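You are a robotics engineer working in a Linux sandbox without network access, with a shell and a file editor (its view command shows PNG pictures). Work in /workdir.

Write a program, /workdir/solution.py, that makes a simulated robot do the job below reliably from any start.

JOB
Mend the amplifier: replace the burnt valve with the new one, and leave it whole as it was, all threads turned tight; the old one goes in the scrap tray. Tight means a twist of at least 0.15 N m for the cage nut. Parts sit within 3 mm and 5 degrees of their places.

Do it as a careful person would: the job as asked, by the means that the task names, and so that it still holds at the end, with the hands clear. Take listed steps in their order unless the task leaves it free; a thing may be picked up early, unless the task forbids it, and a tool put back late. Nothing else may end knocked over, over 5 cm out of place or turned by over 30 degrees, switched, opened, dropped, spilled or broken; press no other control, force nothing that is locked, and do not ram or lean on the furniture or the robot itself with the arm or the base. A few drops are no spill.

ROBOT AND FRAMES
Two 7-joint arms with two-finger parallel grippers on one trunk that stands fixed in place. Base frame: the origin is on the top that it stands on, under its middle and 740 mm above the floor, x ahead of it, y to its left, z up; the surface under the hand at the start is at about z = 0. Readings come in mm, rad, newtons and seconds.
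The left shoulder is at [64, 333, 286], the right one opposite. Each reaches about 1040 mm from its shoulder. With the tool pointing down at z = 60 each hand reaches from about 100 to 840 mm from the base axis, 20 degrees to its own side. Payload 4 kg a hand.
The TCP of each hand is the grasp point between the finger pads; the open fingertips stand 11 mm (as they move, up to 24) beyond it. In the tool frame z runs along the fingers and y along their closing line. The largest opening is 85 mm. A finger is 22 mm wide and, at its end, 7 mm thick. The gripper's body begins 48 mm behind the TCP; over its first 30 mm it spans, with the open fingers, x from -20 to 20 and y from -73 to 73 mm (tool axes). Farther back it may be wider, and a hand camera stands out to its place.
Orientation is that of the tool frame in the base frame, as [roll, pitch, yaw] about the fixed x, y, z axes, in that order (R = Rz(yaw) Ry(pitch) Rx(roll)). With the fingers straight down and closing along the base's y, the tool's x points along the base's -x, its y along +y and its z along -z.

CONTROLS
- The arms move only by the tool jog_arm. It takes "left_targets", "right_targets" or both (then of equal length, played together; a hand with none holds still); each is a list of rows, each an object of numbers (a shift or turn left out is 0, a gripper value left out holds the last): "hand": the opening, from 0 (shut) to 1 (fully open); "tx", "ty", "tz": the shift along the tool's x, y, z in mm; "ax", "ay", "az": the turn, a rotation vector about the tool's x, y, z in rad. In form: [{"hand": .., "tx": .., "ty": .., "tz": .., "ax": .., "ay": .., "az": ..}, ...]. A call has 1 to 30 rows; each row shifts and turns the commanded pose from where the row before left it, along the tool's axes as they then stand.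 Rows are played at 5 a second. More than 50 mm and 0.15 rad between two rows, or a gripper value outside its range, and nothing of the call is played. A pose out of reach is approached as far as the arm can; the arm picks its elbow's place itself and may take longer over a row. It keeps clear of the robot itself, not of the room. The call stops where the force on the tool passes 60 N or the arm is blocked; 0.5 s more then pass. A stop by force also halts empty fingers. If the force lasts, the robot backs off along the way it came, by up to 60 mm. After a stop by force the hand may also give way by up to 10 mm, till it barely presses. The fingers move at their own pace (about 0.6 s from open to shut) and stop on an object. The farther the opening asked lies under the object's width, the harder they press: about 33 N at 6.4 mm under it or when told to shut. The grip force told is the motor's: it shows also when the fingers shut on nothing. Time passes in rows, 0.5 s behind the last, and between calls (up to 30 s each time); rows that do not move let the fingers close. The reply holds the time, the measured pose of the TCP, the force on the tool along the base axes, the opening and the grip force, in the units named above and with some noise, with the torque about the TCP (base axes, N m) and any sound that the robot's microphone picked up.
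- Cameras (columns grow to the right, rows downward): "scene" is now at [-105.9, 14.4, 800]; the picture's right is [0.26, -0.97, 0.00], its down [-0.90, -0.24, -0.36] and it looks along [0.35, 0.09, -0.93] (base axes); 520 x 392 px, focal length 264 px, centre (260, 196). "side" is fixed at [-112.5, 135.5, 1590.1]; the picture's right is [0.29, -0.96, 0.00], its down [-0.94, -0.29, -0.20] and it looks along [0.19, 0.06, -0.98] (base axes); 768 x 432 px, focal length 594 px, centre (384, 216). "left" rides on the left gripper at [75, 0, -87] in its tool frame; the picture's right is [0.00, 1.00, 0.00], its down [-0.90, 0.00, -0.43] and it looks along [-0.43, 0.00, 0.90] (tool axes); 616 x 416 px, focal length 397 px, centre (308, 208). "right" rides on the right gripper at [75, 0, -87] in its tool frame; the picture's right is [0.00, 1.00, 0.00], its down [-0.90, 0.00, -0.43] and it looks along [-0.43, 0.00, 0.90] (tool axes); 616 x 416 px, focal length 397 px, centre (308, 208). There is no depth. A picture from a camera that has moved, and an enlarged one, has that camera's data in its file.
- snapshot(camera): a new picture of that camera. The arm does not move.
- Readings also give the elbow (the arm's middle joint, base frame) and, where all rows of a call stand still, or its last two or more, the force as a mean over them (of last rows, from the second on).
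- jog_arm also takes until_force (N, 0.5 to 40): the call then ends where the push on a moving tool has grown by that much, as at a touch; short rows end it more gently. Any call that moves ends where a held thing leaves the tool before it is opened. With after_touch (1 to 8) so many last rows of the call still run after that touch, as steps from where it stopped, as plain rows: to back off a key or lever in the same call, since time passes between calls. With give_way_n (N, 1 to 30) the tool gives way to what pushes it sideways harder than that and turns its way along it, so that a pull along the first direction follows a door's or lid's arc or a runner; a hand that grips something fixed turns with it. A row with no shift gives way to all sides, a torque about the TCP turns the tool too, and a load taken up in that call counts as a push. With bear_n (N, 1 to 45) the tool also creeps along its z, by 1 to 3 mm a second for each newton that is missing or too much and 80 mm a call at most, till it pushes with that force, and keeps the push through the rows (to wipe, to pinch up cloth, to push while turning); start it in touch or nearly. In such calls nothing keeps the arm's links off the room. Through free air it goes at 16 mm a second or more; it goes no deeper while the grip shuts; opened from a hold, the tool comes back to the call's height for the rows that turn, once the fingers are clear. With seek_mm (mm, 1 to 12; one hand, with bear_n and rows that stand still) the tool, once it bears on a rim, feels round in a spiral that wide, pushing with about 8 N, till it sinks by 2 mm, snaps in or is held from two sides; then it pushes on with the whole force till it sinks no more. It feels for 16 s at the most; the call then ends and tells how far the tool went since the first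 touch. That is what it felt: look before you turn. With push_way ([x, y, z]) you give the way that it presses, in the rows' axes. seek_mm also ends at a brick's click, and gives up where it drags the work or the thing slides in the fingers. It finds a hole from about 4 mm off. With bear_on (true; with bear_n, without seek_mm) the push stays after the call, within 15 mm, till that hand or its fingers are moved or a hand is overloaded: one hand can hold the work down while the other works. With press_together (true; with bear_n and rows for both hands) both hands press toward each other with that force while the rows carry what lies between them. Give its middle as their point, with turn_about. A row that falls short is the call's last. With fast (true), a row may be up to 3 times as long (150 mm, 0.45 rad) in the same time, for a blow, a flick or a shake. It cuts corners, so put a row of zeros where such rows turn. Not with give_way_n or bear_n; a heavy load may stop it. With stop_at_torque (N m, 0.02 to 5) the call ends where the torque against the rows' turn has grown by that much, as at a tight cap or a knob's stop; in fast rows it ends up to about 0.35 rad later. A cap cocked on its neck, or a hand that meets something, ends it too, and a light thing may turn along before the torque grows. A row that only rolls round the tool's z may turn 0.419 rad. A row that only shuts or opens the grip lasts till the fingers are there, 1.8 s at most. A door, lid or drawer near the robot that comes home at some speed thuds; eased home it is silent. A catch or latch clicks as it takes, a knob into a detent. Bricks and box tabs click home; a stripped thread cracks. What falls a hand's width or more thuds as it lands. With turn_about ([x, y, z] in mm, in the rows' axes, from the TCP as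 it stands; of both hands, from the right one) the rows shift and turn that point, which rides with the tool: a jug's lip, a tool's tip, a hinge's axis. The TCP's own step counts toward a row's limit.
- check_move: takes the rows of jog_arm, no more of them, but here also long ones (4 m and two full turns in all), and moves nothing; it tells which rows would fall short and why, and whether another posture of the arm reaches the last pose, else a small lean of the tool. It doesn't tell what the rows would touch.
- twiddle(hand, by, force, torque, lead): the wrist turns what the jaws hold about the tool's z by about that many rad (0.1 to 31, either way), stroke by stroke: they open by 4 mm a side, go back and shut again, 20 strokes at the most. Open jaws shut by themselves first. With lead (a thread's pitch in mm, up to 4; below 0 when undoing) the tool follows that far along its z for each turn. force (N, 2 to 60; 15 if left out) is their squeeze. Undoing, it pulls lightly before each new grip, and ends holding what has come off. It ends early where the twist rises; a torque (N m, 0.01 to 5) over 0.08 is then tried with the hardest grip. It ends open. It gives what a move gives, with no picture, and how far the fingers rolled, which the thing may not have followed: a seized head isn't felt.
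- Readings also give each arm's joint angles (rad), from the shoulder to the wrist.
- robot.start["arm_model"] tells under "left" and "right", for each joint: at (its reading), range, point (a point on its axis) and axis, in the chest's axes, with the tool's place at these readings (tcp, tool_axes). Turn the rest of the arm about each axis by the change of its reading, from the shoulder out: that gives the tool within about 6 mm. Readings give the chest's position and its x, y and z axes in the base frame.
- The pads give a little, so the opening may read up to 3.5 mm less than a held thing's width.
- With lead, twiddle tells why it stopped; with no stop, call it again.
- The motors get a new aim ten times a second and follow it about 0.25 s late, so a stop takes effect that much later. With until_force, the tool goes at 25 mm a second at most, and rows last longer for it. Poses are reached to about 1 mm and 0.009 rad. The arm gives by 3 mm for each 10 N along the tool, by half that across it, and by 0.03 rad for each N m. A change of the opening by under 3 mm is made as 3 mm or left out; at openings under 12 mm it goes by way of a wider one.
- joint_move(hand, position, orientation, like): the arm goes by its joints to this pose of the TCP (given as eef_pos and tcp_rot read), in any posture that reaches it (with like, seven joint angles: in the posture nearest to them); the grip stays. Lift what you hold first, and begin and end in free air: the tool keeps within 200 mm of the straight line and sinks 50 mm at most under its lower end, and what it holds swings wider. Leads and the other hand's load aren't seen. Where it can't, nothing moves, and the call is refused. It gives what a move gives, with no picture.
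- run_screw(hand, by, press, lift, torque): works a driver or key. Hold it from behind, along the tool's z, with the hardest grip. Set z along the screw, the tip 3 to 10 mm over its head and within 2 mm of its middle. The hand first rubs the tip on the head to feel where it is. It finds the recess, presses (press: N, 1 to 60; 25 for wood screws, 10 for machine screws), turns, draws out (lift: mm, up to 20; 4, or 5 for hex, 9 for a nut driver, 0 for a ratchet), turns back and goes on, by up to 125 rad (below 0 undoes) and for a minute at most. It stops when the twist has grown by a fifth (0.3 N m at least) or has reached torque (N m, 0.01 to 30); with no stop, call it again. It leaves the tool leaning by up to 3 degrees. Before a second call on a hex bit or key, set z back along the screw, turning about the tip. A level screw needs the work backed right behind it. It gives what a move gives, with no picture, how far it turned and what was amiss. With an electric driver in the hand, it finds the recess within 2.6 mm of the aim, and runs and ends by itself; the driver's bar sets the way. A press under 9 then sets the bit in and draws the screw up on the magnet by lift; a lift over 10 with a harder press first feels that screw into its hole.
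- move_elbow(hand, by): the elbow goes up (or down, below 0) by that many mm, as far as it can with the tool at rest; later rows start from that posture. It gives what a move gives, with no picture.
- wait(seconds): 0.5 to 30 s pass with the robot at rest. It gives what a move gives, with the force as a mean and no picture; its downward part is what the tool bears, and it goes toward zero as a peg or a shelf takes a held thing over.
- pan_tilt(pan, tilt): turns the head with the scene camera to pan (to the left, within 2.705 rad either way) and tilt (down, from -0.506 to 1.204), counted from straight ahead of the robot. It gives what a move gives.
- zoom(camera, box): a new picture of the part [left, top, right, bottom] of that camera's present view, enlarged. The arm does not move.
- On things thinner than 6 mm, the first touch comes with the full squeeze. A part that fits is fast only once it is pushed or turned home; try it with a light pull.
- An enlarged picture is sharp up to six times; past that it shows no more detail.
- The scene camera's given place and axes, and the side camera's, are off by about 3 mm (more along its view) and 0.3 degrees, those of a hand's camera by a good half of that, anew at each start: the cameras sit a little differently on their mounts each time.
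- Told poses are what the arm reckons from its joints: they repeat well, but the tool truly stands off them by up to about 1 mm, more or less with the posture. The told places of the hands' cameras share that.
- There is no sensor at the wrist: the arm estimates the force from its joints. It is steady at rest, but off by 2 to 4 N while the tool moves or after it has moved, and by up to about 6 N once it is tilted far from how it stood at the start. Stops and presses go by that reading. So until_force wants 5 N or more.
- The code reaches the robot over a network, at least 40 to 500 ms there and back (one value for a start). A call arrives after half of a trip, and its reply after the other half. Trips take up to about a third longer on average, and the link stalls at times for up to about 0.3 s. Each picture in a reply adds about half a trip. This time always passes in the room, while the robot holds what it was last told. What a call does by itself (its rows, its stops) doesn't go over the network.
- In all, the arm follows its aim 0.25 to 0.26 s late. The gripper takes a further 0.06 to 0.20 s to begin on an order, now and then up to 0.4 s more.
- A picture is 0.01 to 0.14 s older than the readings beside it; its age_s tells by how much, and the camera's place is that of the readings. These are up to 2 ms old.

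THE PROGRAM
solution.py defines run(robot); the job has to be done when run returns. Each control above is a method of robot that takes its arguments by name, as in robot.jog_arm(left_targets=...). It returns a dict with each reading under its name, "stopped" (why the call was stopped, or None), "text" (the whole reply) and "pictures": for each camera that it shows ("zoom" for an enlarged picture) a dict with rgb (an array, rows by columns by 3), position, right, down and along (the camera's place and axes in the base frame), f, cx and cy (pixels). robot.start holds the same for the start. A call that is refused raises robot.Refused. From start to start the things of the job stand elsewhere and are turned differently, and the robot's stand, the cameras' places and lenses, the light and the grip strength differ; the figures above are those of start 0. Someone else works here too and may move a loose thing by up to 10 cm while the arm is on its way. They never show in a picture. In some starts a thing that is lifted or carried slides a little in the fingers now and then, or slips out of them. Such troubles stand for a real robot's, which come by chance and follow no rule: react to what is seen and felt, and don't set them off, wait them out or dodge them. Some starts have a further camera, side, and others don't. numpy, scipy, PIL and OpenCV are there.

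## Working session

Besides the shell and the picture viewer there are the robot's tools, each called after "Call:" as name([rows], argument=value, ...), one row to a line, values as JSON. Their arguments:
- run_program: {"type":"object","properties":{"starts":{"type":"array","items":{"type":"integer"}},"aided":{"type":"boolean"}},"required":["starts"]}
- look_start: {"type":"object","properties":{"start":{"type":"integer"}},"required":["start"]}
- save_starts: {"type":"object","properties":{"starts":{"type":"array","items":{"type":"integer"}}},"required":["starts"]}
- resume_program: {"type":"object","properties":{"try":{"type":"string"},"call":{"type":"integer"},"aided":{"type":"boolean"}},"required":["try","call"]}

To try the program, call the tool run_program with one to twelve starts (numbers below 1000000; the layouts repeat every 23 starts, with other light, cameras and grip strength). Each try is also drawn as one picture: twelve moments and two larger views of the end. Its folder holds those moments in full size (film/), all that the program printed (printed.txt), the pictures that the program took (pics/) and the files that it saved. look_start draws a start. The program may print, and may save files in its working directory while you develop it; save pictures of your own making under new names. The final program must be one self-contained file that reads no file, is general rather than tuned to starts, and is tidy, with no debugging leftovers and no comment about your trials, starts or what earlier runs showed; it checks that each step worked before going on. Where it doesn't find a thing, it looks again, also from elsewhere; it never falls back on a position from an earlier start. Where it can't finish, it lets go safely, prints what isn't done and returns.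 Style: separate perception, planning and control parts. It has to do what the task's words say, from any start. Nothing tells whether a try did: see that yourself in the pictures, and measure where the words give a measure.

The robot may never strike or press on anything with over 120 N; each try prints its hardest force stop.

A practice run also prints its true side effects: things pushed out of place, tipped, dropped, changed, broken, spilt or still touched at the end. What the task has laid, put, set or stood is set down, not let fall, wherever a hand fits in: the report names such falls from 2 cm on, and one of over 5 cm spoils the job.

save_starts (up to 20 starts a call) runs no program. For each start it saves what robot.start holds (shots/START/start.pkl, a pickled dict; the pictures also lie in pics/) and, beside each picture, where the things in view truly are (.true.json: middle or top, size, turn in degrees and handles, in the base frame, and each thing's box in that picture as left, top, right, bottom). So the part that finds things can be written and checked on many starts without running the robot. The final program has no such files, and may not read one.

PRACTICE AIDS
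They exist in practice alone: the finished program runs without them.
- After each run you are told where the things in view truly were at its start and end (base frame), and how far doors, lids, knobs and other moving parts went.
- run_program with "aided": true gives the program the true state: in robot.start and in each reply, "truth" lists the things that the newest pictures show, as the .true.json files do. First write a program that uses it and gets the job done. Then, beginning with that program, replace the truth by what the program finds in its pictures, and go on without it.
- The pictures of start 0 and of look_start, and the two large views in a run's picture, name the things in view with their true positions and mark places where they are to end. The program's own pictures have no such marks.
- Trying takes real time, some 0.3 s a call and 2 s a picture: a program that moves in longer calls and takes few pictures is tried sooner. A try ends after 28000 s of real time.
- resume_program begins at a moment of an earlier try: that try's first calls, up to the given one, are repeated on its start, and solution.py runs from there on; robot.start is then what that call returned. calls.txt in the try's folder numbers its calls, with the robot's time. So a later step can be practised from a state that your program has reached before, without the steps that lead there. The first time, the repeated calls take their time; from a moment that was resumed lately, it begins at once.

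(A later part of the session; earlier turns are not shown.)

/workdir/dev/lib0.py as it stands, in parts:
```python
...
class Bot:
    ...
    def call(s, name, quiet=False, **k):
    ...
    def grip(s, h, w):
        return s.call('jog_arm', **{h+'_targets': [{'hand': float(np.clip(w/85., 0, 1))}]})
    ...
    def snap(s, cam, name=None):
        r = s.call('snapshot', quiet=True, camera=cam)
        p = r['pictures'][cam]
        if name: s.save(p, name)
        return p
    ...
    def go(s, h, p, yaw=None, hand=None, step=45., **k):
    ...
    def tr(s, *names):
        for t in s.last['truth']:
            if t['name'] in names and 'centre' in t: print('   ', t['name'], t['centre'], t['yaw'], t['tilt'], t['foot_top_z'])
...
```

Call:
resume_program(try="015_start0", call=324, aided=true)

```text
start 0: the program ran to its end; ended at 961 s after 26 calls; force stops 0; side effects: none; picture: runs/016_start0/film.png
truly, at the start (base frame, mm): amplifier chassis middle [186.0, 109.0, 94.0], turned -88.0 degrees; valve cage middle [143.0, 107.0, 128.0], turned -88.0 degrees; new valve middle [175.0, -76.0, 55.0], turned -180.0 degrees; cage nut middle [139.0, 203.0, 184.0], turned -88.0 degrees; cage nut middle [146.0, 11.0, 184.0], turned -88.0 degrees; scrap tray top [30.0, -151.0, 2.0], turned -95.0 degrees
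truly, at the end (base frame, mm): amplifier chassis middle [186.0, 109.0, 94.0], turned -88.0 degrees; valve clamp middle [143.0, 107.0, 154.0], turned -88.0 degrees; valve cage middle [142.0, 106.0, 128.0], turned -89.0 degrees; good valve middle [142.0, 135.0, 102.0], turned -88.0 degrees; new valve middle [144.0, 79.0, 102.0], turned -110.0 degrees; cage nut middle [307.0, -364.0, 12.0], turned -55.0 degrees; cage nut middle [146.0, 11.0, 184.0], turned 144.0 degrees; burnt valve middle [34.0, -150.0, 19.0], turned -102.0 degrees; scrap tray top [30.0, -151.0, 2.0], turned -95.0 degrees; valve stand middle [175.0, -106.0, 11.0], turned -90.0 degrees; scrap tray middle [30.0, -151.0, 18.0], turned -95.0 degrees; amplifier leaflet middle [426.0, 497.0, 133.0], turned -105.0 degrees
[146.9, 10.1, 200.1] r=[-3.138, 0.002, -0.911] F=[3.2, 1.7, 0.7] M=[0.08, -0.14, 0.01] w=23.9 g=18.8 mF=None stopped None [] []
[2.334, 0.77, 1.696, 2.002, -0.791, 1.346, -1.281] [-135.9, -106.0, 584.0]
    cage nut [307.0, -364.0, 12.0] -55.0 90 [-4.0, 27.0]
    cage nut [146.0, 11.0, 184.0] -90.0 0 [176.0, 191.0]
[20] jog_arm t=939.6 right p=[145.6, 10.6, 202.1] r=[3.135, -0.003, -2.576] F=[-0.2, -0.4, 0.4] M=[0.03, 0.15, 0.16] w=34.0 g=0.0 mF=None stopped None [] []
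[21] wait t=940.9 right p=[145.2, 10.0, 201.5] r=[3.138, -0.003, -2.581] F=[-0.1, -0.6, 0.5] M=[0.07, 0.12, 0.16] w=34.0 g=0.1 mF=[-0.09, -0.63, 0.54] stopped None [] []
    amplifier chassis [186.0, 109.0, 94.0] -88.0 0 [0.0, 188.0]
    cage nut [307.0, -364.0, 12.0] -55.0 90 [-4.0, 27.0]
    cage nut [146.0, 11.0, 184.0] -90.0 0 [176.0, 191.0]
[23] jog_arm t=942.7 right p=[145.1, 10.0, 201.4] r=[3.138, -0.003, -2.581] F=[0.0, -0.7, 0.6] M=[0.09, 0.14, 0.16] w=34.0 g=0.1 mF=[-0.11, -0.63, 0.55] stopped None [] []
[24] wait t=944.1 right p=[145.1, 10.0, 201.4] r=[3.138, -0.003, -2.581] F=[-0.2, -0.6, 0.7] M=[0.07, 0.11, 0.16] w=34.0 g=0.2 mF=[-0.09, -0.65, 0.56] stopped None [] []
[25] twiddle t=960.4 right p=[146.5, 10.8, 201.1] r=[3.14, -0.003, 2.302] F=[-0.9, 0.0, 1.3] M=[-0.04, -0.07, 0.1] w=37.6 g=0.0 mF=[-1.12, 0.02, 1.19] stopped the twist at the wrist rose to the torque asked for ['fingers rolled: 2.374', 'strokes: 3'] []
clock: 960.4
left_eef_pos: [319.8, 259.3, 419.9]
left_tcp_rot: [3.138, -0.002, -1.218]
left_ft_force: [-0.4, -0.3, -1.2]
left_mean force: [-0.44, -0.35, -1.17]
left_moment: [-0.12, 0.07, -0.08]
left_gripper_width: 85.1
left_finger_force: 0.1
left_joint angles: [0.147, -0.101, -0.096, 1.592, -0.012, 1.653, 0.976]
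left_elbow: [17.9, 342.0, 703.8]
right_eef_pos: [146.5, 10.8, 201.1]
right_tcp_rot: [3.14, -0.003, 2.302]
right_ft_force: [-0.9, 0.0, 1.3]
right_mean force: [-1.12, 0.02, 1.19]
right_moment: [-0.04, -0.07, 0.1]
right_gripper_width: 37.6
right_finger_force: 0.0
right_joint angles: [0.506, 0.445, -1.101, 1.943, 0.461, 1.033, 0.489]
right_elbow: [217.9, -253.1, 668.0]
chest position: [0.1, 0.0, 285.7]
chest axes: [[1.0, 0.0, 0.0], [0.0, 1.0, 0.0], [0.0, 0.0, 1.0]]
head pan, tilt: [0.26, 1.201]
fingers rolled: 2.374
strokes: 3
stopped: the twist at the wrist rose to the torque asked for
    amplifier chassis [186.0, 109.0, 94.0] -88.0 0 [0.0, 188.0]
    cage nut [307.0, -364.0, 12.0] -55.0 90 [-4.0, 27.0]
    cage nut [146.0, 11.0, 184.0] 144.0 0 [176.0, 191.0]
```

```bash
cd /workdir; cat runs/016_start0/printed.txt | sed -E 's/stopped in row ([0-9]+).*tool got/ROW \1/; s/mF=None stopped None//' | grep -v '307.0' | cut -c1-220 | head -48; ls dev
```

```text
[1] wait t=846.0 right p=[146.0, 11.1, 208.1] r=[3.137, 0.001, 1.604] F=[-2.7, -1.7, 1.9] M=[0.02, 0.04, 0.24] w=24.5 g=33.2 mF=[-2.21, -1.49, 1.72] stopped None [] []
[2] jog_arm t=847.3 right p=[146.8, 12.3, 208.2] r=[3.138, 0.001, 1.602] F=[-0.6, -1.5, 0.8] M=[0.02, -0.01, 0.27] w=34.4 g=0.0 mF=[-1.06, -1.77, 1.23] stopped None [] []
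    cage nut [146.0, 11.0, 190.0] 156.0 0 [182.0, 197.0]
[4] jog_arm t=852.0 right p=[145.5, 10.4, 208.2] r=[3.136, -0.003, -2.58] F=[0.2, -0.4, 0.2] M=[-0.02, 0.03, 0.14] w=34.4 g=0.0  [] []
[0.452, 0.476, -1.196, 1.929, 0.499, 1.079, 1.847]
[5] jog_arm t=857.9 right p=[146.6, 10.7, 207.7] r=[-3.14, 0.005, -0.911] F=[2.1, -0.1, 0.3] M=[0.0, 0.06, 0.1] w=24.8 g=21.3  [] []
[2.339, 0.768, 1.716, 1.986, -0.782, 1.37, -1.285] [-137.1, -107.8, 584.1]
    cage nut [146.0, 11.0, 189.0] -108.0 0 [181.0, 196.0]
[6] jog_arm t=862.6 right p=[146.1, 10.1, 207.6] r=[3.141, -0.004, -2.581] F=[0.1, -1.2, 0.1] M=[0.11, 0.04, 0.1] w=34.0 g=0.1  [] []
[7] jog_arm t=868.5 right p=[147.0, 10.3, 206.9] r=[3.141, 0.001, -0.906] F=[2.5, 0.4, 0.2] M=[-0.1, 0.1, 0.11] w=23.9 g=18.6  [] []
[2.337, 0.771, 1.716, 1.986, -0.784, 1.372, -1.278] [-137.1, -105.8, 583.0]
    cage nut [146.0, 11.0, 188.0] -15.0 0 [181.0, 196.0]
[8] jog_arm t=873.1 right p=[145.9, 10.0, 206.8] r=[3.14, -0.003, -2.578] F=[-0.1, -0.4, 0.1] M=[-0.01, -0.07, 0.03] w=34.4 g=0.1  [] []
[9] jog_arm t=881.2 right p=[146.7, 10.5, 205.1] r=[-3.14, 0.005, -0.906] F=[1.8, 0.2, 1.4] M=[0.09, 0.03, 0.13] w=23.6 g=18.9  [] []
[2.335, 0.777, 1.717, 1.991, -0.792, 1.372, -1.267] [-138.1, -105.0, 581.0]
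    cage nut [146.0, 11.0, 187.0] 92.0 0 [180.0, 195.0]
[10] jog_arm t=886.6 right p=[144.9, 9.9, 205.9] r=[-3.141, -0.004, -2.58] F=[-0.5, -0.5, 0.1] M=[-0.01, 0.08, 0.12] w=34.0 g=0.1  [] []
[11] jog_arm t=892.0 right p=[147.3, 9.7, 204.2] r=[-3.138, 0.0, -0.911] F=[6.1, 0.0, 0.7] M=[0.0, 0.15, 0.16] w=23.6 g=19.4  [] []
[2.337, 0.78, 1.717, 1.995, -0.791, 1.368, -1.272] [-138.9, -104.0, 579.9]
    cage nut [146.0, 11.0, 187.0] -160.0 0 [179.0, 194.0]
[12] jog_arm t=897.5 right p=[146.1, 9.6, 205.1] r=[3.14, -0.004, -2.578] F=[0.2, -1.1, 0.6] M=[0.13, 0.28, 0.08] w=34.0 g=0.0  [] []
[13] jog_arm t=903.0 right p=[147.1, 9.9, 203.2] r=[-3.136, 0.002, -0.907] F=[3.4, 1.7, 0.4] M=[0.03, 0.04, 0.28] w=23.6 g=18.8  [] []
[2.335, 0.784, 1.719, 1.997, -0.796, 1.367, -1.265] [-140.1, -104.0, 579.0]
    cage nut [146.0, 11.0, 186.0] -52.0 0 [178.0, 193.0]
[14] jog_arm t=907.6 right p=[145.4, 10.3, 204.2] r=[3.138, -0.002, -2.576] F=[-0.3, -0.7, 0.2] M=[0.09, 0.08, 0.18] w=34.0 g=0.1  [] []
[15] jog_arm t=912.5 right p=[147.4, 9.7, 202.1] r=[-3.138, 0.003, -0.911] F=[6.0, -0.7, 0.7] M=[0.08, 0.02, 0.19] w=23.6 g=18.2  [] []
[2.334, 0.785, 1.719, 2.0, -0.801, 1.367, -1.264] [-140.1, -103.0, 579.0]
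    cage nut [146.0, 11.0, 185.0] 56.0 0 [178.0, 193.0]
[16] jog_arm t=917.8 right p=[145.9, 9.8, 203.6] r=[3.138, -0.003, -2.574] F=[-0.7, -1.3, 0.7] M=[0.02, 0.07, 0.04] w=34.0 g=0.0  [] []
[17] jog_arm t=924.0 right p=[147.1, 10.0, 201.1] r=[-3.138, 0.002, -0.904] F=[3.2, 1.6, 1.2] M=[-0.06, 0.0, 0.17] w=23.9 g=18.8  [] []
[2.337, 0.764, 1.695, 2.0, -0.784, 1.342, -1.279] [-136.1, -107.9, 585.1]
    cage nut [146.0, 11.0, 185.0] 163.0 0 [177.0, 192.0]
[18] jog_arm t=928.6 right p=[145.7, 10.5, 203.1] r=[3.134, -0.003, -2.578] F=[-0.4, -0.4, -0.7] M=[-0.02, 0.08, 0.12] w=34.0 g=0.0  [] []
[19] jog_arm t=934.5 right p=[146.9, 10.1, 200.1] r=[-3.138, 0.002, -0.911] F=[3.2, 1.7, 0.7] M=[0.08, -0.14, 0.01] w=23.9 g=18.8  [] []
[2.334, 0.77, 1.696, 2.002, -0.791, 1.346, -1.281] [-135.9, -106.0, 584.0]
    cage nut [146.0, 11.0, 184.0] -90.0 0 [176.0, 191.0]
[20] jog_arm t=939.6 right p=[145.6, 10.6, 202.1] r=[3.135, -0.003, -2.576] F=[-0.2, -0.4, 0.4] M=[0.03, 0.15, 0.16] w=34.0 g=0.0  [] []
[21] wait t=940.9 right p=[145.2, 10.0, 201.5] r=[3.138, -0.003, -2.581] F=[-0.1, -0.6, 0.5] M=[0.07, 0.12, 0.16] w=34.0 g=0.1 mF=[-0.09, -0.63, 0.54] stopped None [] []
    amplifier chassis [186.0, 109.0, 94.0] -88.0 0 [0.0, 188.0]
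    cage nut [146.0, 11.0, 184.0] -90.0 0 [176.0, 191.0]
[23] jog_arm t=942.7 right p=[145.1, 10.0, 201.4] r=[3.138, -0.003, -2.581] F=[0.0, -0.7, 0.6] M=[0.09, 0.14, 0.16] w=34.0 g=0.1 mF=[-0.11, -0.63, 0.55] stopped None [] []
[24] wait t=944.1 right p=[145.1, 10.0, 201.4] r=[3.138, -0.003, -2.581] F=[-0.2, -0.6, 0.7] M=[0.07, 0.11, 0.16] w=34.0 g=0.2 mF=[-0.09, -0.65, 0.56] stopped None [] []
[25] twiddle t=960.4 right p=[146.5, 10.8, 201.1] r=[3.14, -0.003, 2.302] F=[-0.9, 0.0, 1.3] M=[-0.04, -0.07, 0.1] w=37.6 g=0.0 mF=[-1.12, 0.02, 1.19] stopped the twist at the wrist rose to the torque asked for ['fingers
clock: 960.4
left_eef_pos: [319.8, 259.3, 419.9]
left_tcp_rot: [3.138, -0.002, -1.218]
left_ft_force: [-0.4, -0.3, -1.2]
left_mean force: [-0.44, -0.35, -1.17]
e1.py
e10.py
e11.py
e2.py
e3.py
e4.py
e5.py
e6.py
e7.py
e8.py
e9.py
kin.py
lib0.py
mont.py
```

```bash
cd /workdir/dev; cat > e12.py <<'EOF'
def run(robot):
    b = Bot(robot)
    h='right'
    b.call('wait', seconds=0.5)
    b.grip(h,0)
    for i in range(10):
        r=b.call('jog_arm', right_targets=[{'az':0.03 if i<6 else 0.15}])
        print('    ',[t['yaw'] for t in r['truth'] if t['name']=='cage nut' and t['centre'][2]>100])
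        b.snap(h); print('    ',[t['yaw'] for t in b.last['truth'] if t['name']=='cage nut' and t['centre'][2]>100])
    b.grip(h,34)
    b.call('jog_arm', right_targets=[{'az':-0.4}]*2)
    b.grip(h,0)
    for i in range(10):
        r=b.call('jog_arm', right_targets=[{'az':-0.03 if i<6 else -0.15}])
        b.snap(h); print('    ',[t['yaw'] for t in b.last['truth'] if t['name']=='cage nut' and t['centre'][2]>100])
    r=b.call('jog_arm', right_targets=[{'az':0.419}]*5, stop_at_torque=0.3)
    b.snap(h); print('    ',[t['yaw'] for t in b.last['truth'] if t['name']=='cage nut' and t['centre'][2]>100])
    b.call('wait', seconds=0.5)
    b.grip(h,34); b.tr('amplifier chassis')
EOF
cat lib0.py e12.py > ../solution.py
```

```text
(no output)
```

Call:
resume_program(try="016_start0", call=350, aided=true)

```text
start 0: the program ran to its end; ended at 1006 s after 49 calls; force stops 0; side effects: none; picture: runs/017_start0/film.png
truly, at the start (base frame, mm): amplifier chassis middle [186.0, 109.0, 94.0], turned -88.0 degrees; valve cage middle [143.0, 107.0, 128.0], turned -88.0 degrees; new valve middle [175.0, -76.0, 55.0], turned -180.0 degrees; cage nut middle [139.0, 203.0, 184.0], turned -88.0 degrees; cage nut middle [146.0, 11.0, 184.0], turned -88.0 degrees; scrap tray top [30.0, -151.0, 2.0], turned -95.0 degrees
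truly, at the end (base frame, mm): amplifier chassis middle [186.0, 109.0, 94.0], turned -88.0 degrees; valve cage middle [142.0, 106.0, 128.0], turned -89.0 degrees; good valve middle [142.0, 135.0, 102.0], turned -88.0 degrees; new valve middle [144.0, 79.0, 102.0], turned -110.0 degrees; cage nut middle [307.0, -364.0, 12.0], turned -55.0 degrees; cage nut middle [146.0, 11.0, 183.0], turned 137.0 degrees; burnt valve middle [34.0, -150.0, 19.0], turned -102.0 degrees; scrap tray top [30.0, -151.0, 2.0], turned -95.0 degrees; valve stand middle [175.0, -106.0, 11.0], turned -90.0 degrees; scrap tray middle [30.0, -151.0, 18.0], turned -95.0 degrees; amplifier leaflet middle [426.0, 497.0, 133.0], turned -105.0 degrees
2.318] F=[-0.4, -0.2, 0.6] M=[-0.25, 0.18, 0.04] w=23.9 g=32.6 mF=[-0.29, -0.75, 1.03] stopped None [] []
[26] jog_arm t=986.8 right p=[146.8, 10.7, 201.2] r=[-3.14, -0.004, 2.337] F=[-0.8, -0.5, 0.9] M=[-0.13, 0.11, -0.3] w=23.9 g=33.0 mF=None stopped None [] []
     [131.0]
[28] jog_arm t=988.4 right p=[146.8, 10.7, 201.2] r=[-3.141, -0.003, 2.367] F=[-1.3, -0.1, 0.6] M=[-0.08, -0.02, -0.33] w=23.9 g=33.1 mF=None stopped None [] []
     [132.0]
[30] jog_arm t=990.0 right p=[146.8, 10.7, 201.2] r=[-3.142, -0.005, 2.396] F=[-0.8, -0.3, 0.6] M=[-0.18, 0.03, -0.25] w=24.5 g=32.0 mF=None stopped None [] []
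     [132.0]
[32] jog_arm t=991.6 right p=[146.9, 10.6, 201.2] r=[-3.142, -0.006, 2.428] F=[0.0, -0.5, 1.9] M=[-0.29, 0.1, -0.14] w=24.5 g=32.6 mF=None stopped None [] []
     [133.0]
[34] jog_arm t=993.1 right p=[147.0, 10.5, 201.1] r=[3.14, -0.005, 2.458] F=[0.2, 0.4, 0.4] M=[-0.31, 0.1, -0.1] w=24.5 g=32.8 mF=None stopped None [] []
     [133.0]
[36] jog_arm t=994.6 right p=[147.1, 10.5, 201.1] r=[3.14, -0.005, 2.491] F=[-0.2, 0.4, 0.5] M=[-0.23, 0.06, -0.05] w=24.8 g=33.4 mF=None stopped None [] []
     [133.0]
[38] jog_arm t=996.3 right p=[147.2, 10.7, 201.2] r=[3.138, -0.005, 2.639] F=[-0.6, 0.3, 0.3] M=[-0.18, -0.02, 0.09] w=24.8 g=32.6 mF=None stopped None [] []
     [134.0]
[40] jog_arm t=997.8 right p=[147.4, 10.8, 201.2] r=[-3.141, -0.002, 2.796] F=[-0.9, 1.0, 1.6] M=[-0.11, -0.13, 0.13] w=24.8 g=33.0 mF=None stopped None [] []
     [134.0]
[42] jog_arm t=999.5 right p=[147.8, 10.9, 201.4] r=[3.14, -0.003, 2.943] F=[-0.8, -0.3, 1.5] M=[-0.08, 0.03, -0.05] w=23.9 g=32.4 mF=None stopped None [] []
     [134.0]
[44] jog_arm t=1001.0 right p=[147.4, 11.2, 201.4] r=[3.138, -0.002, 3.086] F=[-1.1, -1.2, 0.6] M=[0.17, -0.04, -0.2] w=23.9 g=33.4 mF=None stopped None [] []
     [139.0]
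[46] jog_arm t=1002.8 right p=[145.8, 11.5, 201.1] r=[3.138, -0.003, 3.004] F=[-1.3, -0.9, 0.7] M=[0.15, 0.04, -0.1] w=23.9 g=32.8 mF=None stopped stopped in row 2 (right hand): the torque grew by the amount asked; the commanded pose is now the measured one [] []
     [137.0]
[48] wait t=1004.6 right p=[145.9, 11.6, 201.1] r=[3.14, -0.004, 3.006] F=[-2.3, 0.0, 0.8] M=[0.07, -0.03, -0.06] w=23.9 g=32.9 mF=[-1.9, -0.96, 1.1] stopped None [] []
[49] jog_arm t=1005.9 right p=[146.7, 11.4, 201.1] r=[3.14, -0.004, 3.006] F=[-0.7, -1.4, 0.5] M=[0.11, -0.04, 0.06] w=34.0 g=0.1 mF=[-1.39, -1.3, 0.58] stopped None [] []
    amplifier chassis [186.0, 109.0, 94.0] -88.0 0 [0.0, 188.0]
```

```bash
cd /workdir; cat runs/017_start0/printed.txt | sed -E 's/stopped in row ([0-9]+).*tool got/ROW \1/; s/mF=None stopped None//' | cut -c1-220; sed -n '255,268p' runs/015_start0/calls.txt; cd dev; cat > e13.py <<'EOF'
def run(robot):
    b = Bot(robot)
    h='right'
    b.call('wait', seconds=0.5)
    for i in range(12):
        r=b.call('jog_arm', right_targets=[{'tz':2}])
        if 'snap' in r['text']: break
    b.snap(h,'w4'); b.tr('clamp cap')
    for i in range(12):
        r=b.call('jog_arm', right_targets=[{'tz':-2}])
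        if r['right_ft_force'][2]<-4: break
    b.call('jog_arm', right_targets=[{'tz':2}])
    b.grip(h,30)
    b.snap(h,'w4'); b.tr('clamp cap')
    b.go(h,[141,171,240],92)
    src,dst=[460,-329],[145,43]
    b.go(h,src+[240],30,hand=35/85)
    b.go(h,src+[50],30)
    b.go(h,src+[28],30,step=10)
    b.grip(h,0)
    b.go(h,src+[240],30)
    b.go(h,dst+[240],92)
    b.go(h,dst+[196],92)
    b.go(h,[146.5,43,165],92,step=1,until_force=5)
    b.snap(h,'w4'); b.tr('clamp cap')
    b.grip(h,30)
    b.go(h,dst+[198],92)
    b.grip(h,0)
    b.snap(h,'w5'); b.tr('clamp cap')
    b.go(h,dst+[180],92,step=1,until_force=5)
    for i in range(12):
        r=b.call('jog_arm', right_targets=[{'tz':2}])
        if 'snap' in r['text']: break
    b.call('jog_arm', right_targets=[{'tz':2}])
    b.snap(h,'w6'); b.tr('clamp cap')
    b.call('jog_arm', right_targets=[{'tz':-2}]*15)
    b.snap(h,'w7'); b.tr('clamp cap')
EOF
cat lib0.py e13.py > ../solution.py
```

```text
[1] wait t=962.2 right p=[146.4, 11.1, 200.9] r=[3.14, -0.004, 2.302] F=[-1.0, 0.1, 1.2] M=[-0.06, -0.06, 0.1] w=37.6 g=0.0 mF=[-1.05, 0.02, 1.21] stopped None [] []
[2] jog_arm t=963.6 right p=[146.4, 11.1, 200.9] r=[3.14, -0.004, 2.302] F=[-1.0, -0.4, 2.7] M=[-0.13, 0.04, 0.05] w=24.8 g=33.2 mF=[-1.05, -0.01, 1.38] stopped None [] []
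[3] jog_arm t=964.7 right p=[146.3, 11.3, 200.9] r=[3.14, -0.004, 2.277] F=[-1.0, -0.5, 1.8] M=[0.04, -0.05, 0.46] w=24.8 g=32.6  [] []
     [144.0]
     [144.0]
[5] jog_arm t=966.3 right p=[146.3, 11.2, 200.9] r=[3.142, -0.003, 2.25] F=[-0.6, -0.3, 1.4] M=[0.0, -0.06, 0.39] w=24.8 g=32.7  [] []
     [144.0]
     [144.0]
[7] jog_arm t=967.9 right p=[146.4, 11.2, 200.9] r=[-3.141, -0.003, 2.216] F=[-0.4, -0.2, 1.2] M=[-0.05, -0.1, 0.42] w=24.8 g=33.4  [] []
     [144.0]
     [144.0]
[9] jog_arm t=969.5 right p=[146.3, 11.2, 200.9] r=[-3.14, -0.003, 2.185] F=[-0.3, 0.4, 1.5] M=[-0.03, -0.16, 0.34] w=24.8 g=33.3  [] []
     [143.0]
     [143.0]
[11] jog_arm t=971.0 right p=[146.3, 11.2, 200.8] r=[-3.14, -0.003, 2.156] F=[-0.1, -0.3, 1.4] M=[-0.09, 0.04, 0.37] w=24.8 g=32.7  [] []
     [143.0]
     [143.0]
[13] jog_arm t=972.6 right p=[146.4, 11.1, 200.8] r=[-3.14, -0.003, 2.122] F=[0.4, -0.5, 1.2] M=[-0.15, 0.16, 0.41] w=24.8 g=32.4  [] []
     [143.0]
     [143.0]
[15] jog_arm t=974.3 right p=[146.3, 11.2, 200.7] r=[-3.136, -0.004, 1.969] F=[-0.5, 0.0, 0.6] M=[-0.18, 0.13, 0.11] w=24.5 g=32.5  [] []
     [143.0]
     [143.0]
[17] jog_arm t=976.6 right p=[146.2, 11.3, 200.5] r=[-3.136, -0.004, 1.825] F=[-3.0, -0.5, -0.2] M=[0.06, -0.1, 0.38] w=23.6 g=33.0  [] []
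     [141.0]
     [141.0]
[19] jog_arm t=978.3 right p=[146.1, 11.1, 200.4] r=[-3.138, -0.005, 1.681] F=[-2.6, -0.3, -2.5] M=[0.1, 0.26, 0.6] w=23.9 g=32.8  [] []
     [135.0]
     [135.0]
[21] jog_arm t=979.8 right p=[146.0, 10.2, 200.4] r=[-3.134, -0.003, 1.532] F=[-2.6, -0.3, -2.0] M=[0.0, 0.24, 0.51] w=24.5 g=33.0  [] []
     [131.0]
     [131.0]
[23] jog_arm t=982.8 right p=[146.0, 10.7, 199.4] r=[-3.135, -0.004, 1.52] F=[0.1, -0.3, 1.1] M=[0.0, 0.13, 0.18] w=34.4 g=0.3 mF=[-0.53, -0.55, 0.2] stopped None [] []
[24] jog_arm t=984.2 right p=[147.1, 10.6, 201.3] r=[3.141, -0.005, 2.32] F=[-0.3, -0.6, 0.6] M=[-0.07, 0.14, 0.17] w=34.4 g=0.0  [] []
[25] jog_arm t=985.8 right p=[146.7, 10.7, 201.2] r=[-3.14, -0.004, 2.318] F=[-0.4, -0.2, 0.6] M=[-0.25, 0.18, 0.04] w=23.9 g=32.6 mF=[-0.29, -0.75, 1.03] stopped None [] []
[26] jog_arm t=986.8 right p=[146.8, 10.7, 201.2] r=[-3.14, -0.004, 2.337] F=[-0.8, -0.5, 0.9] M=[-0.13, 0.11, -0.3] w=23.9 g=33.0  [] []
     [131.0]
[28] jog_arm t=988.4 right p=[146.8, 10.7, 201.2] r=[-3.141, -0.003, 2.367] F=[-1.3, -0.1, 0.6] M=[-0.08, -0.02, -0.33] w=23.9 g=33.1  [] []
     [132.0]
[30] jog_arm t=990.0 right p=[146.8, 10.7, 201.2] r=[-3.142, -0.005, 2.396] F=[-0.8, -0.3, 0.6] M=[-0.18, 0.03, -0.25] w=24.5 g=32.0  [] []
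     [132.0]
[32] jog_arm t=991.6 right p=[146.9, 10.6, 201.2] r=[-3.142, -0.006, 2.428] F=[0.0, -0.5, 1.9] M=[-0.29, 0.1, -0.14] w=24.5 g=32.6  [] []
     [133.0]
[34] jog_arm t=993.1 right p=[147.0, 10.5, 201.1] r=[3.14, -0.005, 2.458] F=[0.2, 0.4, 0.4] M=[-0.31, 0.1, -0.1] w=24.5 g=32.8  [] []
     [133.0]
[36] jog_arm t=994.6 right p=[147.1, 10.5, 201.1] r=[3.14, -0.005, 2.491] F=[-0.2, 0.4, 0.5] M=[-0.23, 0.06, -0.05] w=24.8 g=33.4  [] []
     [133.0]
[38] jog_arm t=996.3 right p=[147.2, 10.7, 201.2] r=[3.138, -0.005, 2.639] F=[-0.6, 0.3, 0.3] M=[-0.18, -0.02, 0.09] w=24.8 g=32.6  [] []
     [134.0]
[40] jog_arm t=997.8 right p=[147.4, 10.8, 201.2] r=[-3.141, -0.002, 2.796] F=[-0.9, 1.0, 1.6] M=[-0.11, -0.13, 0.13] w=24.8 g=33.0  [] []
     [134.0]
[42] jog_arm t=999.5 right p=[147.8, 10.9, 201.4] r=[3.14, -0.003, 2.943] F=[-0.8, -0.3, 1.5] M=[-0.08, 0.03, -0.05] w=23.9 g=32.4  [] []
     [134.0]
[44] jog_arm t=1001.0 right p=[147.4, 11.2, 201.4] r=[3.138, -0.002, 3.086] F=[-1.1, -1.2, 0.6] M=[0.17, -0.04, -0.2] w=23.9 g=33.4  [] []
     [139.0]
[46] jog_arm t=1002.8 right p=[145.8, 11.5, 201.1] r=[3.138, -0.003, 3.004] F=[-1.3, -0.9, 0.7] M=[0.15, 0.04, -0.1] w=23.9 g=32.8 mF=None stopped stopped in row 2 (right hand): the torque grew by the amount asked; the c
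     [137.0]
[48] wait t=1004.6 right p=[145.9, 11.6, 201.1] r=[3.14, -0.004, 3.006] F=[-2.3, 0.0, 0.8] M=[0.07, -0.03, -0.06] w=23.9 g=32.9 mF=[-1.9, -0.96, 1.1] stopped None [] []
[49] jog_arm t=1005.9 right p=[146.7, 11.4, 201.1] r=[3.14, -0.004, 3.006] F=[-0.7, -1.4, 0.5] M=[0.11, -0.04, 0.06] w=34.0 g=0.1 mF=[-1.39, -1.3, 0.58] stopped None [] []
    amplifier chassis [186.0, 109.0, 94.0] -88.0 0 [0.0, 188.0]
255 720.1 s jog_arm
256 722.8 s jog_arm
257 724.3 s jog_arm
258 725.7 s jog_arm
259 728.4 s jog_arm
260 732.4 s jog_arm
261 733.6 s jog_arm
262 734.0 s snapshot
263 739.5 s jog_arm
264 740.6 s jog_arm
265 741.6 s jog_arm
266 742.7 s jog_arm
267 743.8 s jog_arm
268 744.8 s jog_arm
```

Call:
resume_program(try="015_start0", call=263, aided=true)

```text
start 0: the program ran to its end; ended at 808 s after 47 calls; force stops 0; side effects: none; picture: runs/018_start0/film.png
truly, at the start (base frame, mm): amplifier chassis middle [186.0, 109.0, 94.0], turned -88.0 degrees; valve cage middle [143.0, 107.0, 128.0], turned -88.0 degrees; new valve middle [175.0, -76.0, 55.0], turned -180.0 degrees; cage nut middle [139.0, 203.0, 184.0], turned -88.0 degrees; cage nut middle [146.0, 11.0, 184.0], turned -88.0 degrees; scrap tray top [30.0, -151.0, 2.0], turned -95.0 degrees
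truly, at the end (base frame, mm): amplifier chassis middle [186.0, 109.0, 94.0], turned -88.0 degrees; valve clamp middle [143.0, 107.0, 154.0], turned -88.0 degrees; valve cage middle [440.0, -129.0, 73.0], turned -88.0 degrees; good valve middle [142.0, 135.0, 102.0], turned -88.0 degrees; new valve middle [144.0, 79.0, 102.0], turned -110.0 degrees; clamp cap middle [145.0, 43.0, 155.0], turned -88.0 degrees; clamp cap middle [141.0, 171.0, 155.0], turned -88.0 degrees; cage nut middle [307.0, -364.0, 12.0], turned -55.0 degrees; cage nut middle [330.0, -281.0, 8.0], turned 92.0 degrees; burnt valve middle [34.0, -150.0, 19.0], turned -102.0 degrees; scrap tray top [30.0, -151.0, 2.0], turned -95.0 degrees; valve stand middle [175.0, -106.0, 11.0], turned -90.0 degrees; scrap tray middle [30.0, -151.0, 18.0], turned -95.0 degrees; amplifier leaflet middle [426.0, 497.0, 133.0], turned -105.0 degrees
[0.1, -0.8, 1.5] M=[0.14, 0.29, 0.16] w=30.4 g=0.2 mF=[0.1, -0.75, 1.55] stopped None [] []
[33] jog_arm t=789.4 right p=[144.4, 43.1, 198.1] r=[3.138, 0.003, 1.6] F=[-0.9, -1.2, 0.6] M=[0.06, 0.08, 0.09] w=30.4 g=0.0 mF=None stopped None [] []
[34] jog_arm t=790.9 right p=[144.4, 43.1, 197.8] r=[3.138, 0.005, 1.602] F=[-0.9, -1.3, 0.6] M=[0.09, 0.09, 0.09] w=0.0 g=26.9 mF=[-1.01, -1.23, 0.6] stopped None [] []
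    clamp cap [145.0, 43.0, 157.0] -88.0 0 [148.0, 166.0]
    clamp cap [141.0, 171.0, 155.0] -88.0 0 [146.0, 164.0]
[36] jog_arm t=794.8 right p=[144.6, 43.3, 189.7] r=[3.14, -0.004, 1.601] F=[-0.7, -1.3, 1.6] M=[0.01, 0.16, 0.21] w=0.0 g=23.0 mF=None stopped stopped in row 12 (right hand): the force on the tool changed by as much as was asked; the commanded pose now lies on the row's line, as far along as the tool got [] []
[37] jog_arm t=795.8 right p=[144.7, 43.6, 189.5] r=[3.14, -0.004, 1.602] F=[-0.6, -1.7, 5.5] M=[-0.02, 0.18, 0.2] w=0.0 g=23.2 mF=None stopped None [] []
[38] jog_arm t=796.9 right p=[144.8, 43.7, 189.5] r=[3.14, -0.005, 1.602] F=[-1.3, -1.9, 9.6] M=[-0.03, 0.18, 0.21] w=0.0 g=23.6 mF=None stopped None [] []
[39] jog_arm t=798.0 right p=[144.8, 43.7, 189.4] r=[3.138, -0.005, 1.602] F=[-1.5, -3.3, 14.2] M=[-0.05, 0.21, 0.22] w=0.0 g=22.6 mF=None stopped None [] []
[40] jog_arm t=799.0 right p=[144.7, 43.7, 189.3] r=[3.138, -0.007, 1.602] F=[-1.8, -4.6, 18.8] M=[-0.1, 0.2, 0.2] w=0.0 g=23.0 mF=None stopped None [] []
[41] jog_arm t=800.1 right p=[144.7, 43.7, 189.2] r=[3.138, -0.007, 1.602] F=[-2.0, -5.9, 23.1] M=[-0.12, 0.2, 0.2] w=0.0 g=23.2 mF=None stopped None [] []
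[42] jog_arm t=801.2 right p=[144.8, 43.8, 189.0] r=[3.136, -0.007, 1.602] F=[-2.1, -6.5, 25.5] M=[-0.16, 0.2, 0.2] w=0.0 g=22.9 mF=None stopped None [] []
[43] jog_arm t=802.3 right p=[144.7, 43.5, 188.1] r=[3.136, -0.005, 1.602] F=[-1.8, -9.4, 30.7] M=[-0.25, 0.14, 0.19] w=0.0 g=23.5 mF=None stopped None ['heard: snap'] []
[44] jog_arm t=803.3 right p=[144.7, 43.6, 188.1] r=[3.134, -0.003, 1.602] F=[-1.8, -10.0, 33.3] M=[-0.27, 0.13, 0.2] w=0.0 g=23.5 mF=None stopped None [] []
    clamp cap [145.0, 43.0, 155.0] -88.0 1 [146.0, 165.0]
    clamp cap [141.0, 171.0, 155.0] -88.0 0 [146.0, 164.0]
[46] jog_arm t=807.8 right p=[144.0, 43.2, 203.3] r=[3.14, -0.003, 1.602] F=[-0.6, -1.3, -0.7] M=[0.17, 0.05, 0.17] w=0.0 g=26.8 mF=None stopped None [] []
    clamp cap [145.0, 43.0, 155.0] -88.0 0 [146.0, 164.0]
    clamp cap [141.0, 171.0, 155.0] -88.0 0 [146.0, 164.0]
```

```bash
cd /workdir; cat runs/018_start0/printed.txt | sed -E 's/stopped in row ([0-9]+).*tool got/ROW \1/; s/mF=None stopped None//; s/ r=\[[^]]*\]//' | cut -c1-170
```

```text
[1] wait t=740.8 right p=[140.8, 170.8, 173.5] F=[-1.0, -1.3, 1.5] M=[0.12, 0.02, 0.3] w=16.0 g=32.5 mF=[-1.02, -1.4, 1.6] stopped None [] []
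[2] jog_arm t=741.8 right p=[140.9, 170.8, 173.5] F=[-2.2, -2.9, 5.1] M=[0.08, 0.05, 0.32] w=16.0 g=32.8  [] []
[3] jog_arm t=742.9 right p=[140.8, 171.0, 173.4] F=[-2.3, -4.1, 8.7] M=[0.05, 0.07, 0.31] w=16.0 g=32.8  [] []
[4] jog_arm t=744.0 right p=[140.7, 171.0, 173.4] F=[-2.5, -5.6, 12.4] M=[0.04, 0.05, 0.31] w=16.0 g=32.9  [] []
[5] jog_arm t=745.1 right p=[140.7, 171.0, 173.3] F=[-2.3, -6.7, 16.0] M=[0.01, 0.09, 0.31] w=16.0 g=32.3  [] []
[6] jog_arm t=746.2 right p=[140.7, 171.0, 173.3] F=[-2.5, -7.9, 19.5] M=[-0.01, 0.08, 0.31] w=16.0 g=32.9  [] []
[7] jog_arm t=747.3 right p=[140.6, 171.0, 173.2] F=[-2.5, -8.8, 23.3] M=[-0.07, 0.1, 0.31] w=16.0 g=32.2  [] []
[8] jog_arm t=748.4 right p=[140.7, 170.9, 172.8] F=[-2.7, -9.5, 25.5] M=[0.03, 0.06, 0.27] w=16.0 g=32.9  ['heard: snap'] []
    clamp cap [460.0, -329.0, 9.0] -150.0 0 [0.0, 18.0]
    clamp cap [141.0, 171.0, 155.0] -88.0 0 [146.0, 164.0]
[10] jog_arm t=750.1 right p=[140.7, 170.7, 172.3] F=[-3.0, -8.1, 21.3] M=[0.0, 0.02, 0.28] w=16.0 g=33.0  [] []
[11] jog_arm t=751.1 right p=[140.7, 170.7, 172.3] F=[-2.8, -6.9, 17.7] M=[-0.01, 0.03, 0.26] w=16.0 g=32.9  [] []
[12] jog_arm t=752.2 right p=[140.7, 170.7, 172.3] F=[-2.7, -5.7, 14.2] M=[0.02, 0.05, 0.28] w=16.0 g=32.9  [] []
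[13] jog_arm t=753.4 right p=[140.7, 170.7, 172.3] F=[-2.6, -4.7, 10.7] M=[0.06, 0.03, 0.29] w=16.0 g=33.0  [] []
[14] jog_arm t=754.4 right p=[140.7, 170.7, 172.3] F=[-2.5, -3.6, 7.1] M=[0.09, 0.02, 0.27] w=16.0 g=32.5  [] []
[15] jog_arm t=755.5 right p=[140.7, 170.7, 172.3] F=[-2.9, -2.7, 3.8] M=[0.11, 0.02, 0.29] w=16.0 g=33.0  [] []
[16] jog_arm t=756.6 right p=[140.7, 170.7, 172.3] F=[-3.6, -1.8, 0.2] M=[0.15, 0.0, 0.29] w=16.0 g=33.1  [] []
[17] jog_arm t=757.6 right p=[140.7, 170.8, 172.3] F=[-3.5, -0.8, -3.5] M=[0.18, 0.02, 0.27] w=16.0 g=33.0  [] []
[18] jog_arm t=758.8 right p=[140.7, 170.8, 172.3] F=[-3.4, 0.7, -7.3] M=[0.17, 0.03, 0.26] w=16.0 g=32.9  [] []
[19] jog_arm t=759.8 right p=[140.7, 170.8, 172.3] F=[-3.4, -0.7, -3.3] M=[0.14, 0.04, 0.27] w=16.0 g=32.7  [] []
[20] jog_arm t=761.5 right p=[140.8, 170.8, 172.3] F=[-0.8, -1.1, 1.2] M=[0.07, 0.02, 0.28] w=30.4 g=0.1 mF=[-1.13, -1.18, 1.28] stopped None [] []
    clamp cap [460.0, -329.0, 9.0] -150.0 0 [0.0, 18.0]
    clamp cap [141.0, 171.0, 155.0] -88.0 0 [146.0, 164.0]
[22] jog_arm t=764.3 right p=[141.0, 172.0, 242.5] F=[-0.5, -0.7, -0.4] M=[-0.09, 0.0, 0.2] w=30.4 g=0.1  [] []
[23] jog_arm t=768.1 right p=[459.4, -331.2, 241.8] F=[0.8, -1.5, -0.2] M=[0.03, 0.13, 0.26] w=35.6 g=0.2  [] []
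[24] jog_arm t=770.1 right p=[460.2, -328.1, 50.6] F=[-1.5, -0.6, 0.1] M=[0.01, -0.08, 0.2] w=35.6 g=0.1  [] []
[25] jog_arm t=771.8 right p=[460.7, -329.3, 27.8] F=[-1.0, -1.2, 1.2] M=[0.15, -0.02, 0.28] w=35.6 g=0.1  [] []
[26] jog_arm t=773.2 right p=[460.8, -329.4, 28.1] F=[-0.9, -1.3, 1.3] M=[0.15, -0.02, 0.29] w=16.0 g=32.9 mF=[-0.97, -1.22, 1.15] stopped None [] []
[27] jog_arm t=775.3 right p=[459.3, -329.5, 240.1] F=[0.3, 0.6, 0.4] M=[-0.07, 0.19, 0.19] w=16.0 g=33.0  [] []
[28] jog_arm t=779.1 right p=[146.6, 42.4, 240.7] F=[0.0, -1.3, 0.1] M=[0.1, 0.15, 0.17] w=16.0 g=32.6  [] []
[29] jog_arm t=780.9 right p=[145.3, 43.8, 195.0] F=[-0.6, -0.6, 0.1] M=[0.06, 0.15, 0.09] w=16.0 g=32.9  [] []
[30] jog_arm t=786.1 right p=[144.9, 43.6, 175.7] F=[0.1, -0.6, 1.8] M=[0.11, 0.25, 0.15] w=16.0 g=33.0 mF=None stopped ROW 22 [] []
    clamp cap [145.0, 43.0, 157.0] -88.0 1 [148.0, 166.0]
    clamp cap [141.0, 171.0, 155.0] -88.0 0 [146.0, 164.0]
[32] jog_arm t=788.2 right p=[144.9, 43.6, 175.6] F=[0.1, -0.8, 1.5] M=[0.14, 0.29, 0.16] w=30.4 g=0.2 mF=[0.1, -0.75, 1.55] stopped None [] []
[33] jog_arm t=789.4 right p=[144.4, 43.1, 198.1] F=[-0.9, -1.2, 0.6] M=[0.06, 0.08, 0.09] w=30.4 g=0.0  [] []
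[34] jog_arm t=790.9 right p=[144.4, 43.1, 197.8] F=[-0.9, -1.3, 0.6] M=[0.09, 0.09, 0.09] w=0.0 g=26.9 mF=[-1.01, -1.23, 0.6] stopped None [] []
    clamp cap [145.0, 43.0, 157.0] -88.0 0 [148.0, 166.0]
    clamp cap [141.0, 171.0, 155.0] -88.0 0 [146.0, 164.0]
[36] jog_arm t=794.8 right p=[144.6, 43.3, 189.7] F=[-0.7, -1.3, 1.6] M=[0.01, 0.16, 0.21] w=0.0 g=23.0 mF=None stopped ROW 12 [] []
[37] jog_arm t=795.8 right p=[144.7, 43.6, 189.5] F=[-0.6, -1.7, 5.5] M=[-0.02, 0.18, 0.2] w=0.0 g=23.2  [] []
[38] jog_arm t=796.9 right p=[144.8, 43.7, 189.5] F=[-1.3, -1.9, 9.6] M=[-0.03, 0.18, 0.21] w=0.0 g=23.6  [] []
[39] jog_arm t=798.0 right p=[144.8, 43.7, 189.4] F=[-1.5, -3.3, 14.2] M=[-0.05, 0.21, 0.22] w=0.0 g=22.6  [] []
[40] jog_arm t=799.0 right p=[144.7, 43.7, 189.3] F=[-1.8, -4.6, 18.8] M=[-0.1, 0.2, 0.2] w=0.0 g=23.0  [] []
[41] jog_arm t=800.1 right p=[144.7, 43.7, 189.2] F=[-2.0, -5.9, 23.1] M=[-0.12, 0.2, 0.2] w=0.0 g=23.2  [] []
[42] jog_arm t=801.2 right p=[144.8, 43.8, 189.0] F=[-2.1, -6.5, 25.5] M=[-0.16, 0.2, 0.2] w=0.0 g=22.9  [] []
[43] jog_arm t=802.3 right p=[144.7, 43.5, 188.1] F=[-1.8, -9.4, 30.7] M=[-0.25, 0.14, 0.19] w=0.0 g=23.5  ['heard: snap'] []
[44] jog_arm t=803.3 right p=[144.7, 43.6, 188.1] F=[-1.8, -10.0, 33.3] M=[-0.27, 0.13, 0.2] w=0.0 g=23.5  [] []
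    clamp cap [145.0, 43.0, 155.0] -88.0 1 [146.0, 165.0]
    clamp cap [141.0, 171.0, 155.0] -88.0 0 [146.0, 164.0]
[46] jog_arm t=807.8 right p=[144.0, 43.2, 203.3] F=[-0.6, -1.3, -0.7] M=[0.17, 0.05, 0.17] w=0.0 g=26.8  [] []
    clamp cap [145.0, 43.0, 155.0] -88.0 0 [146.0, 164.0]
    clamp cap [141.0, 171.0, 155.0] -88.0 0 [146.0, 164.0]
```

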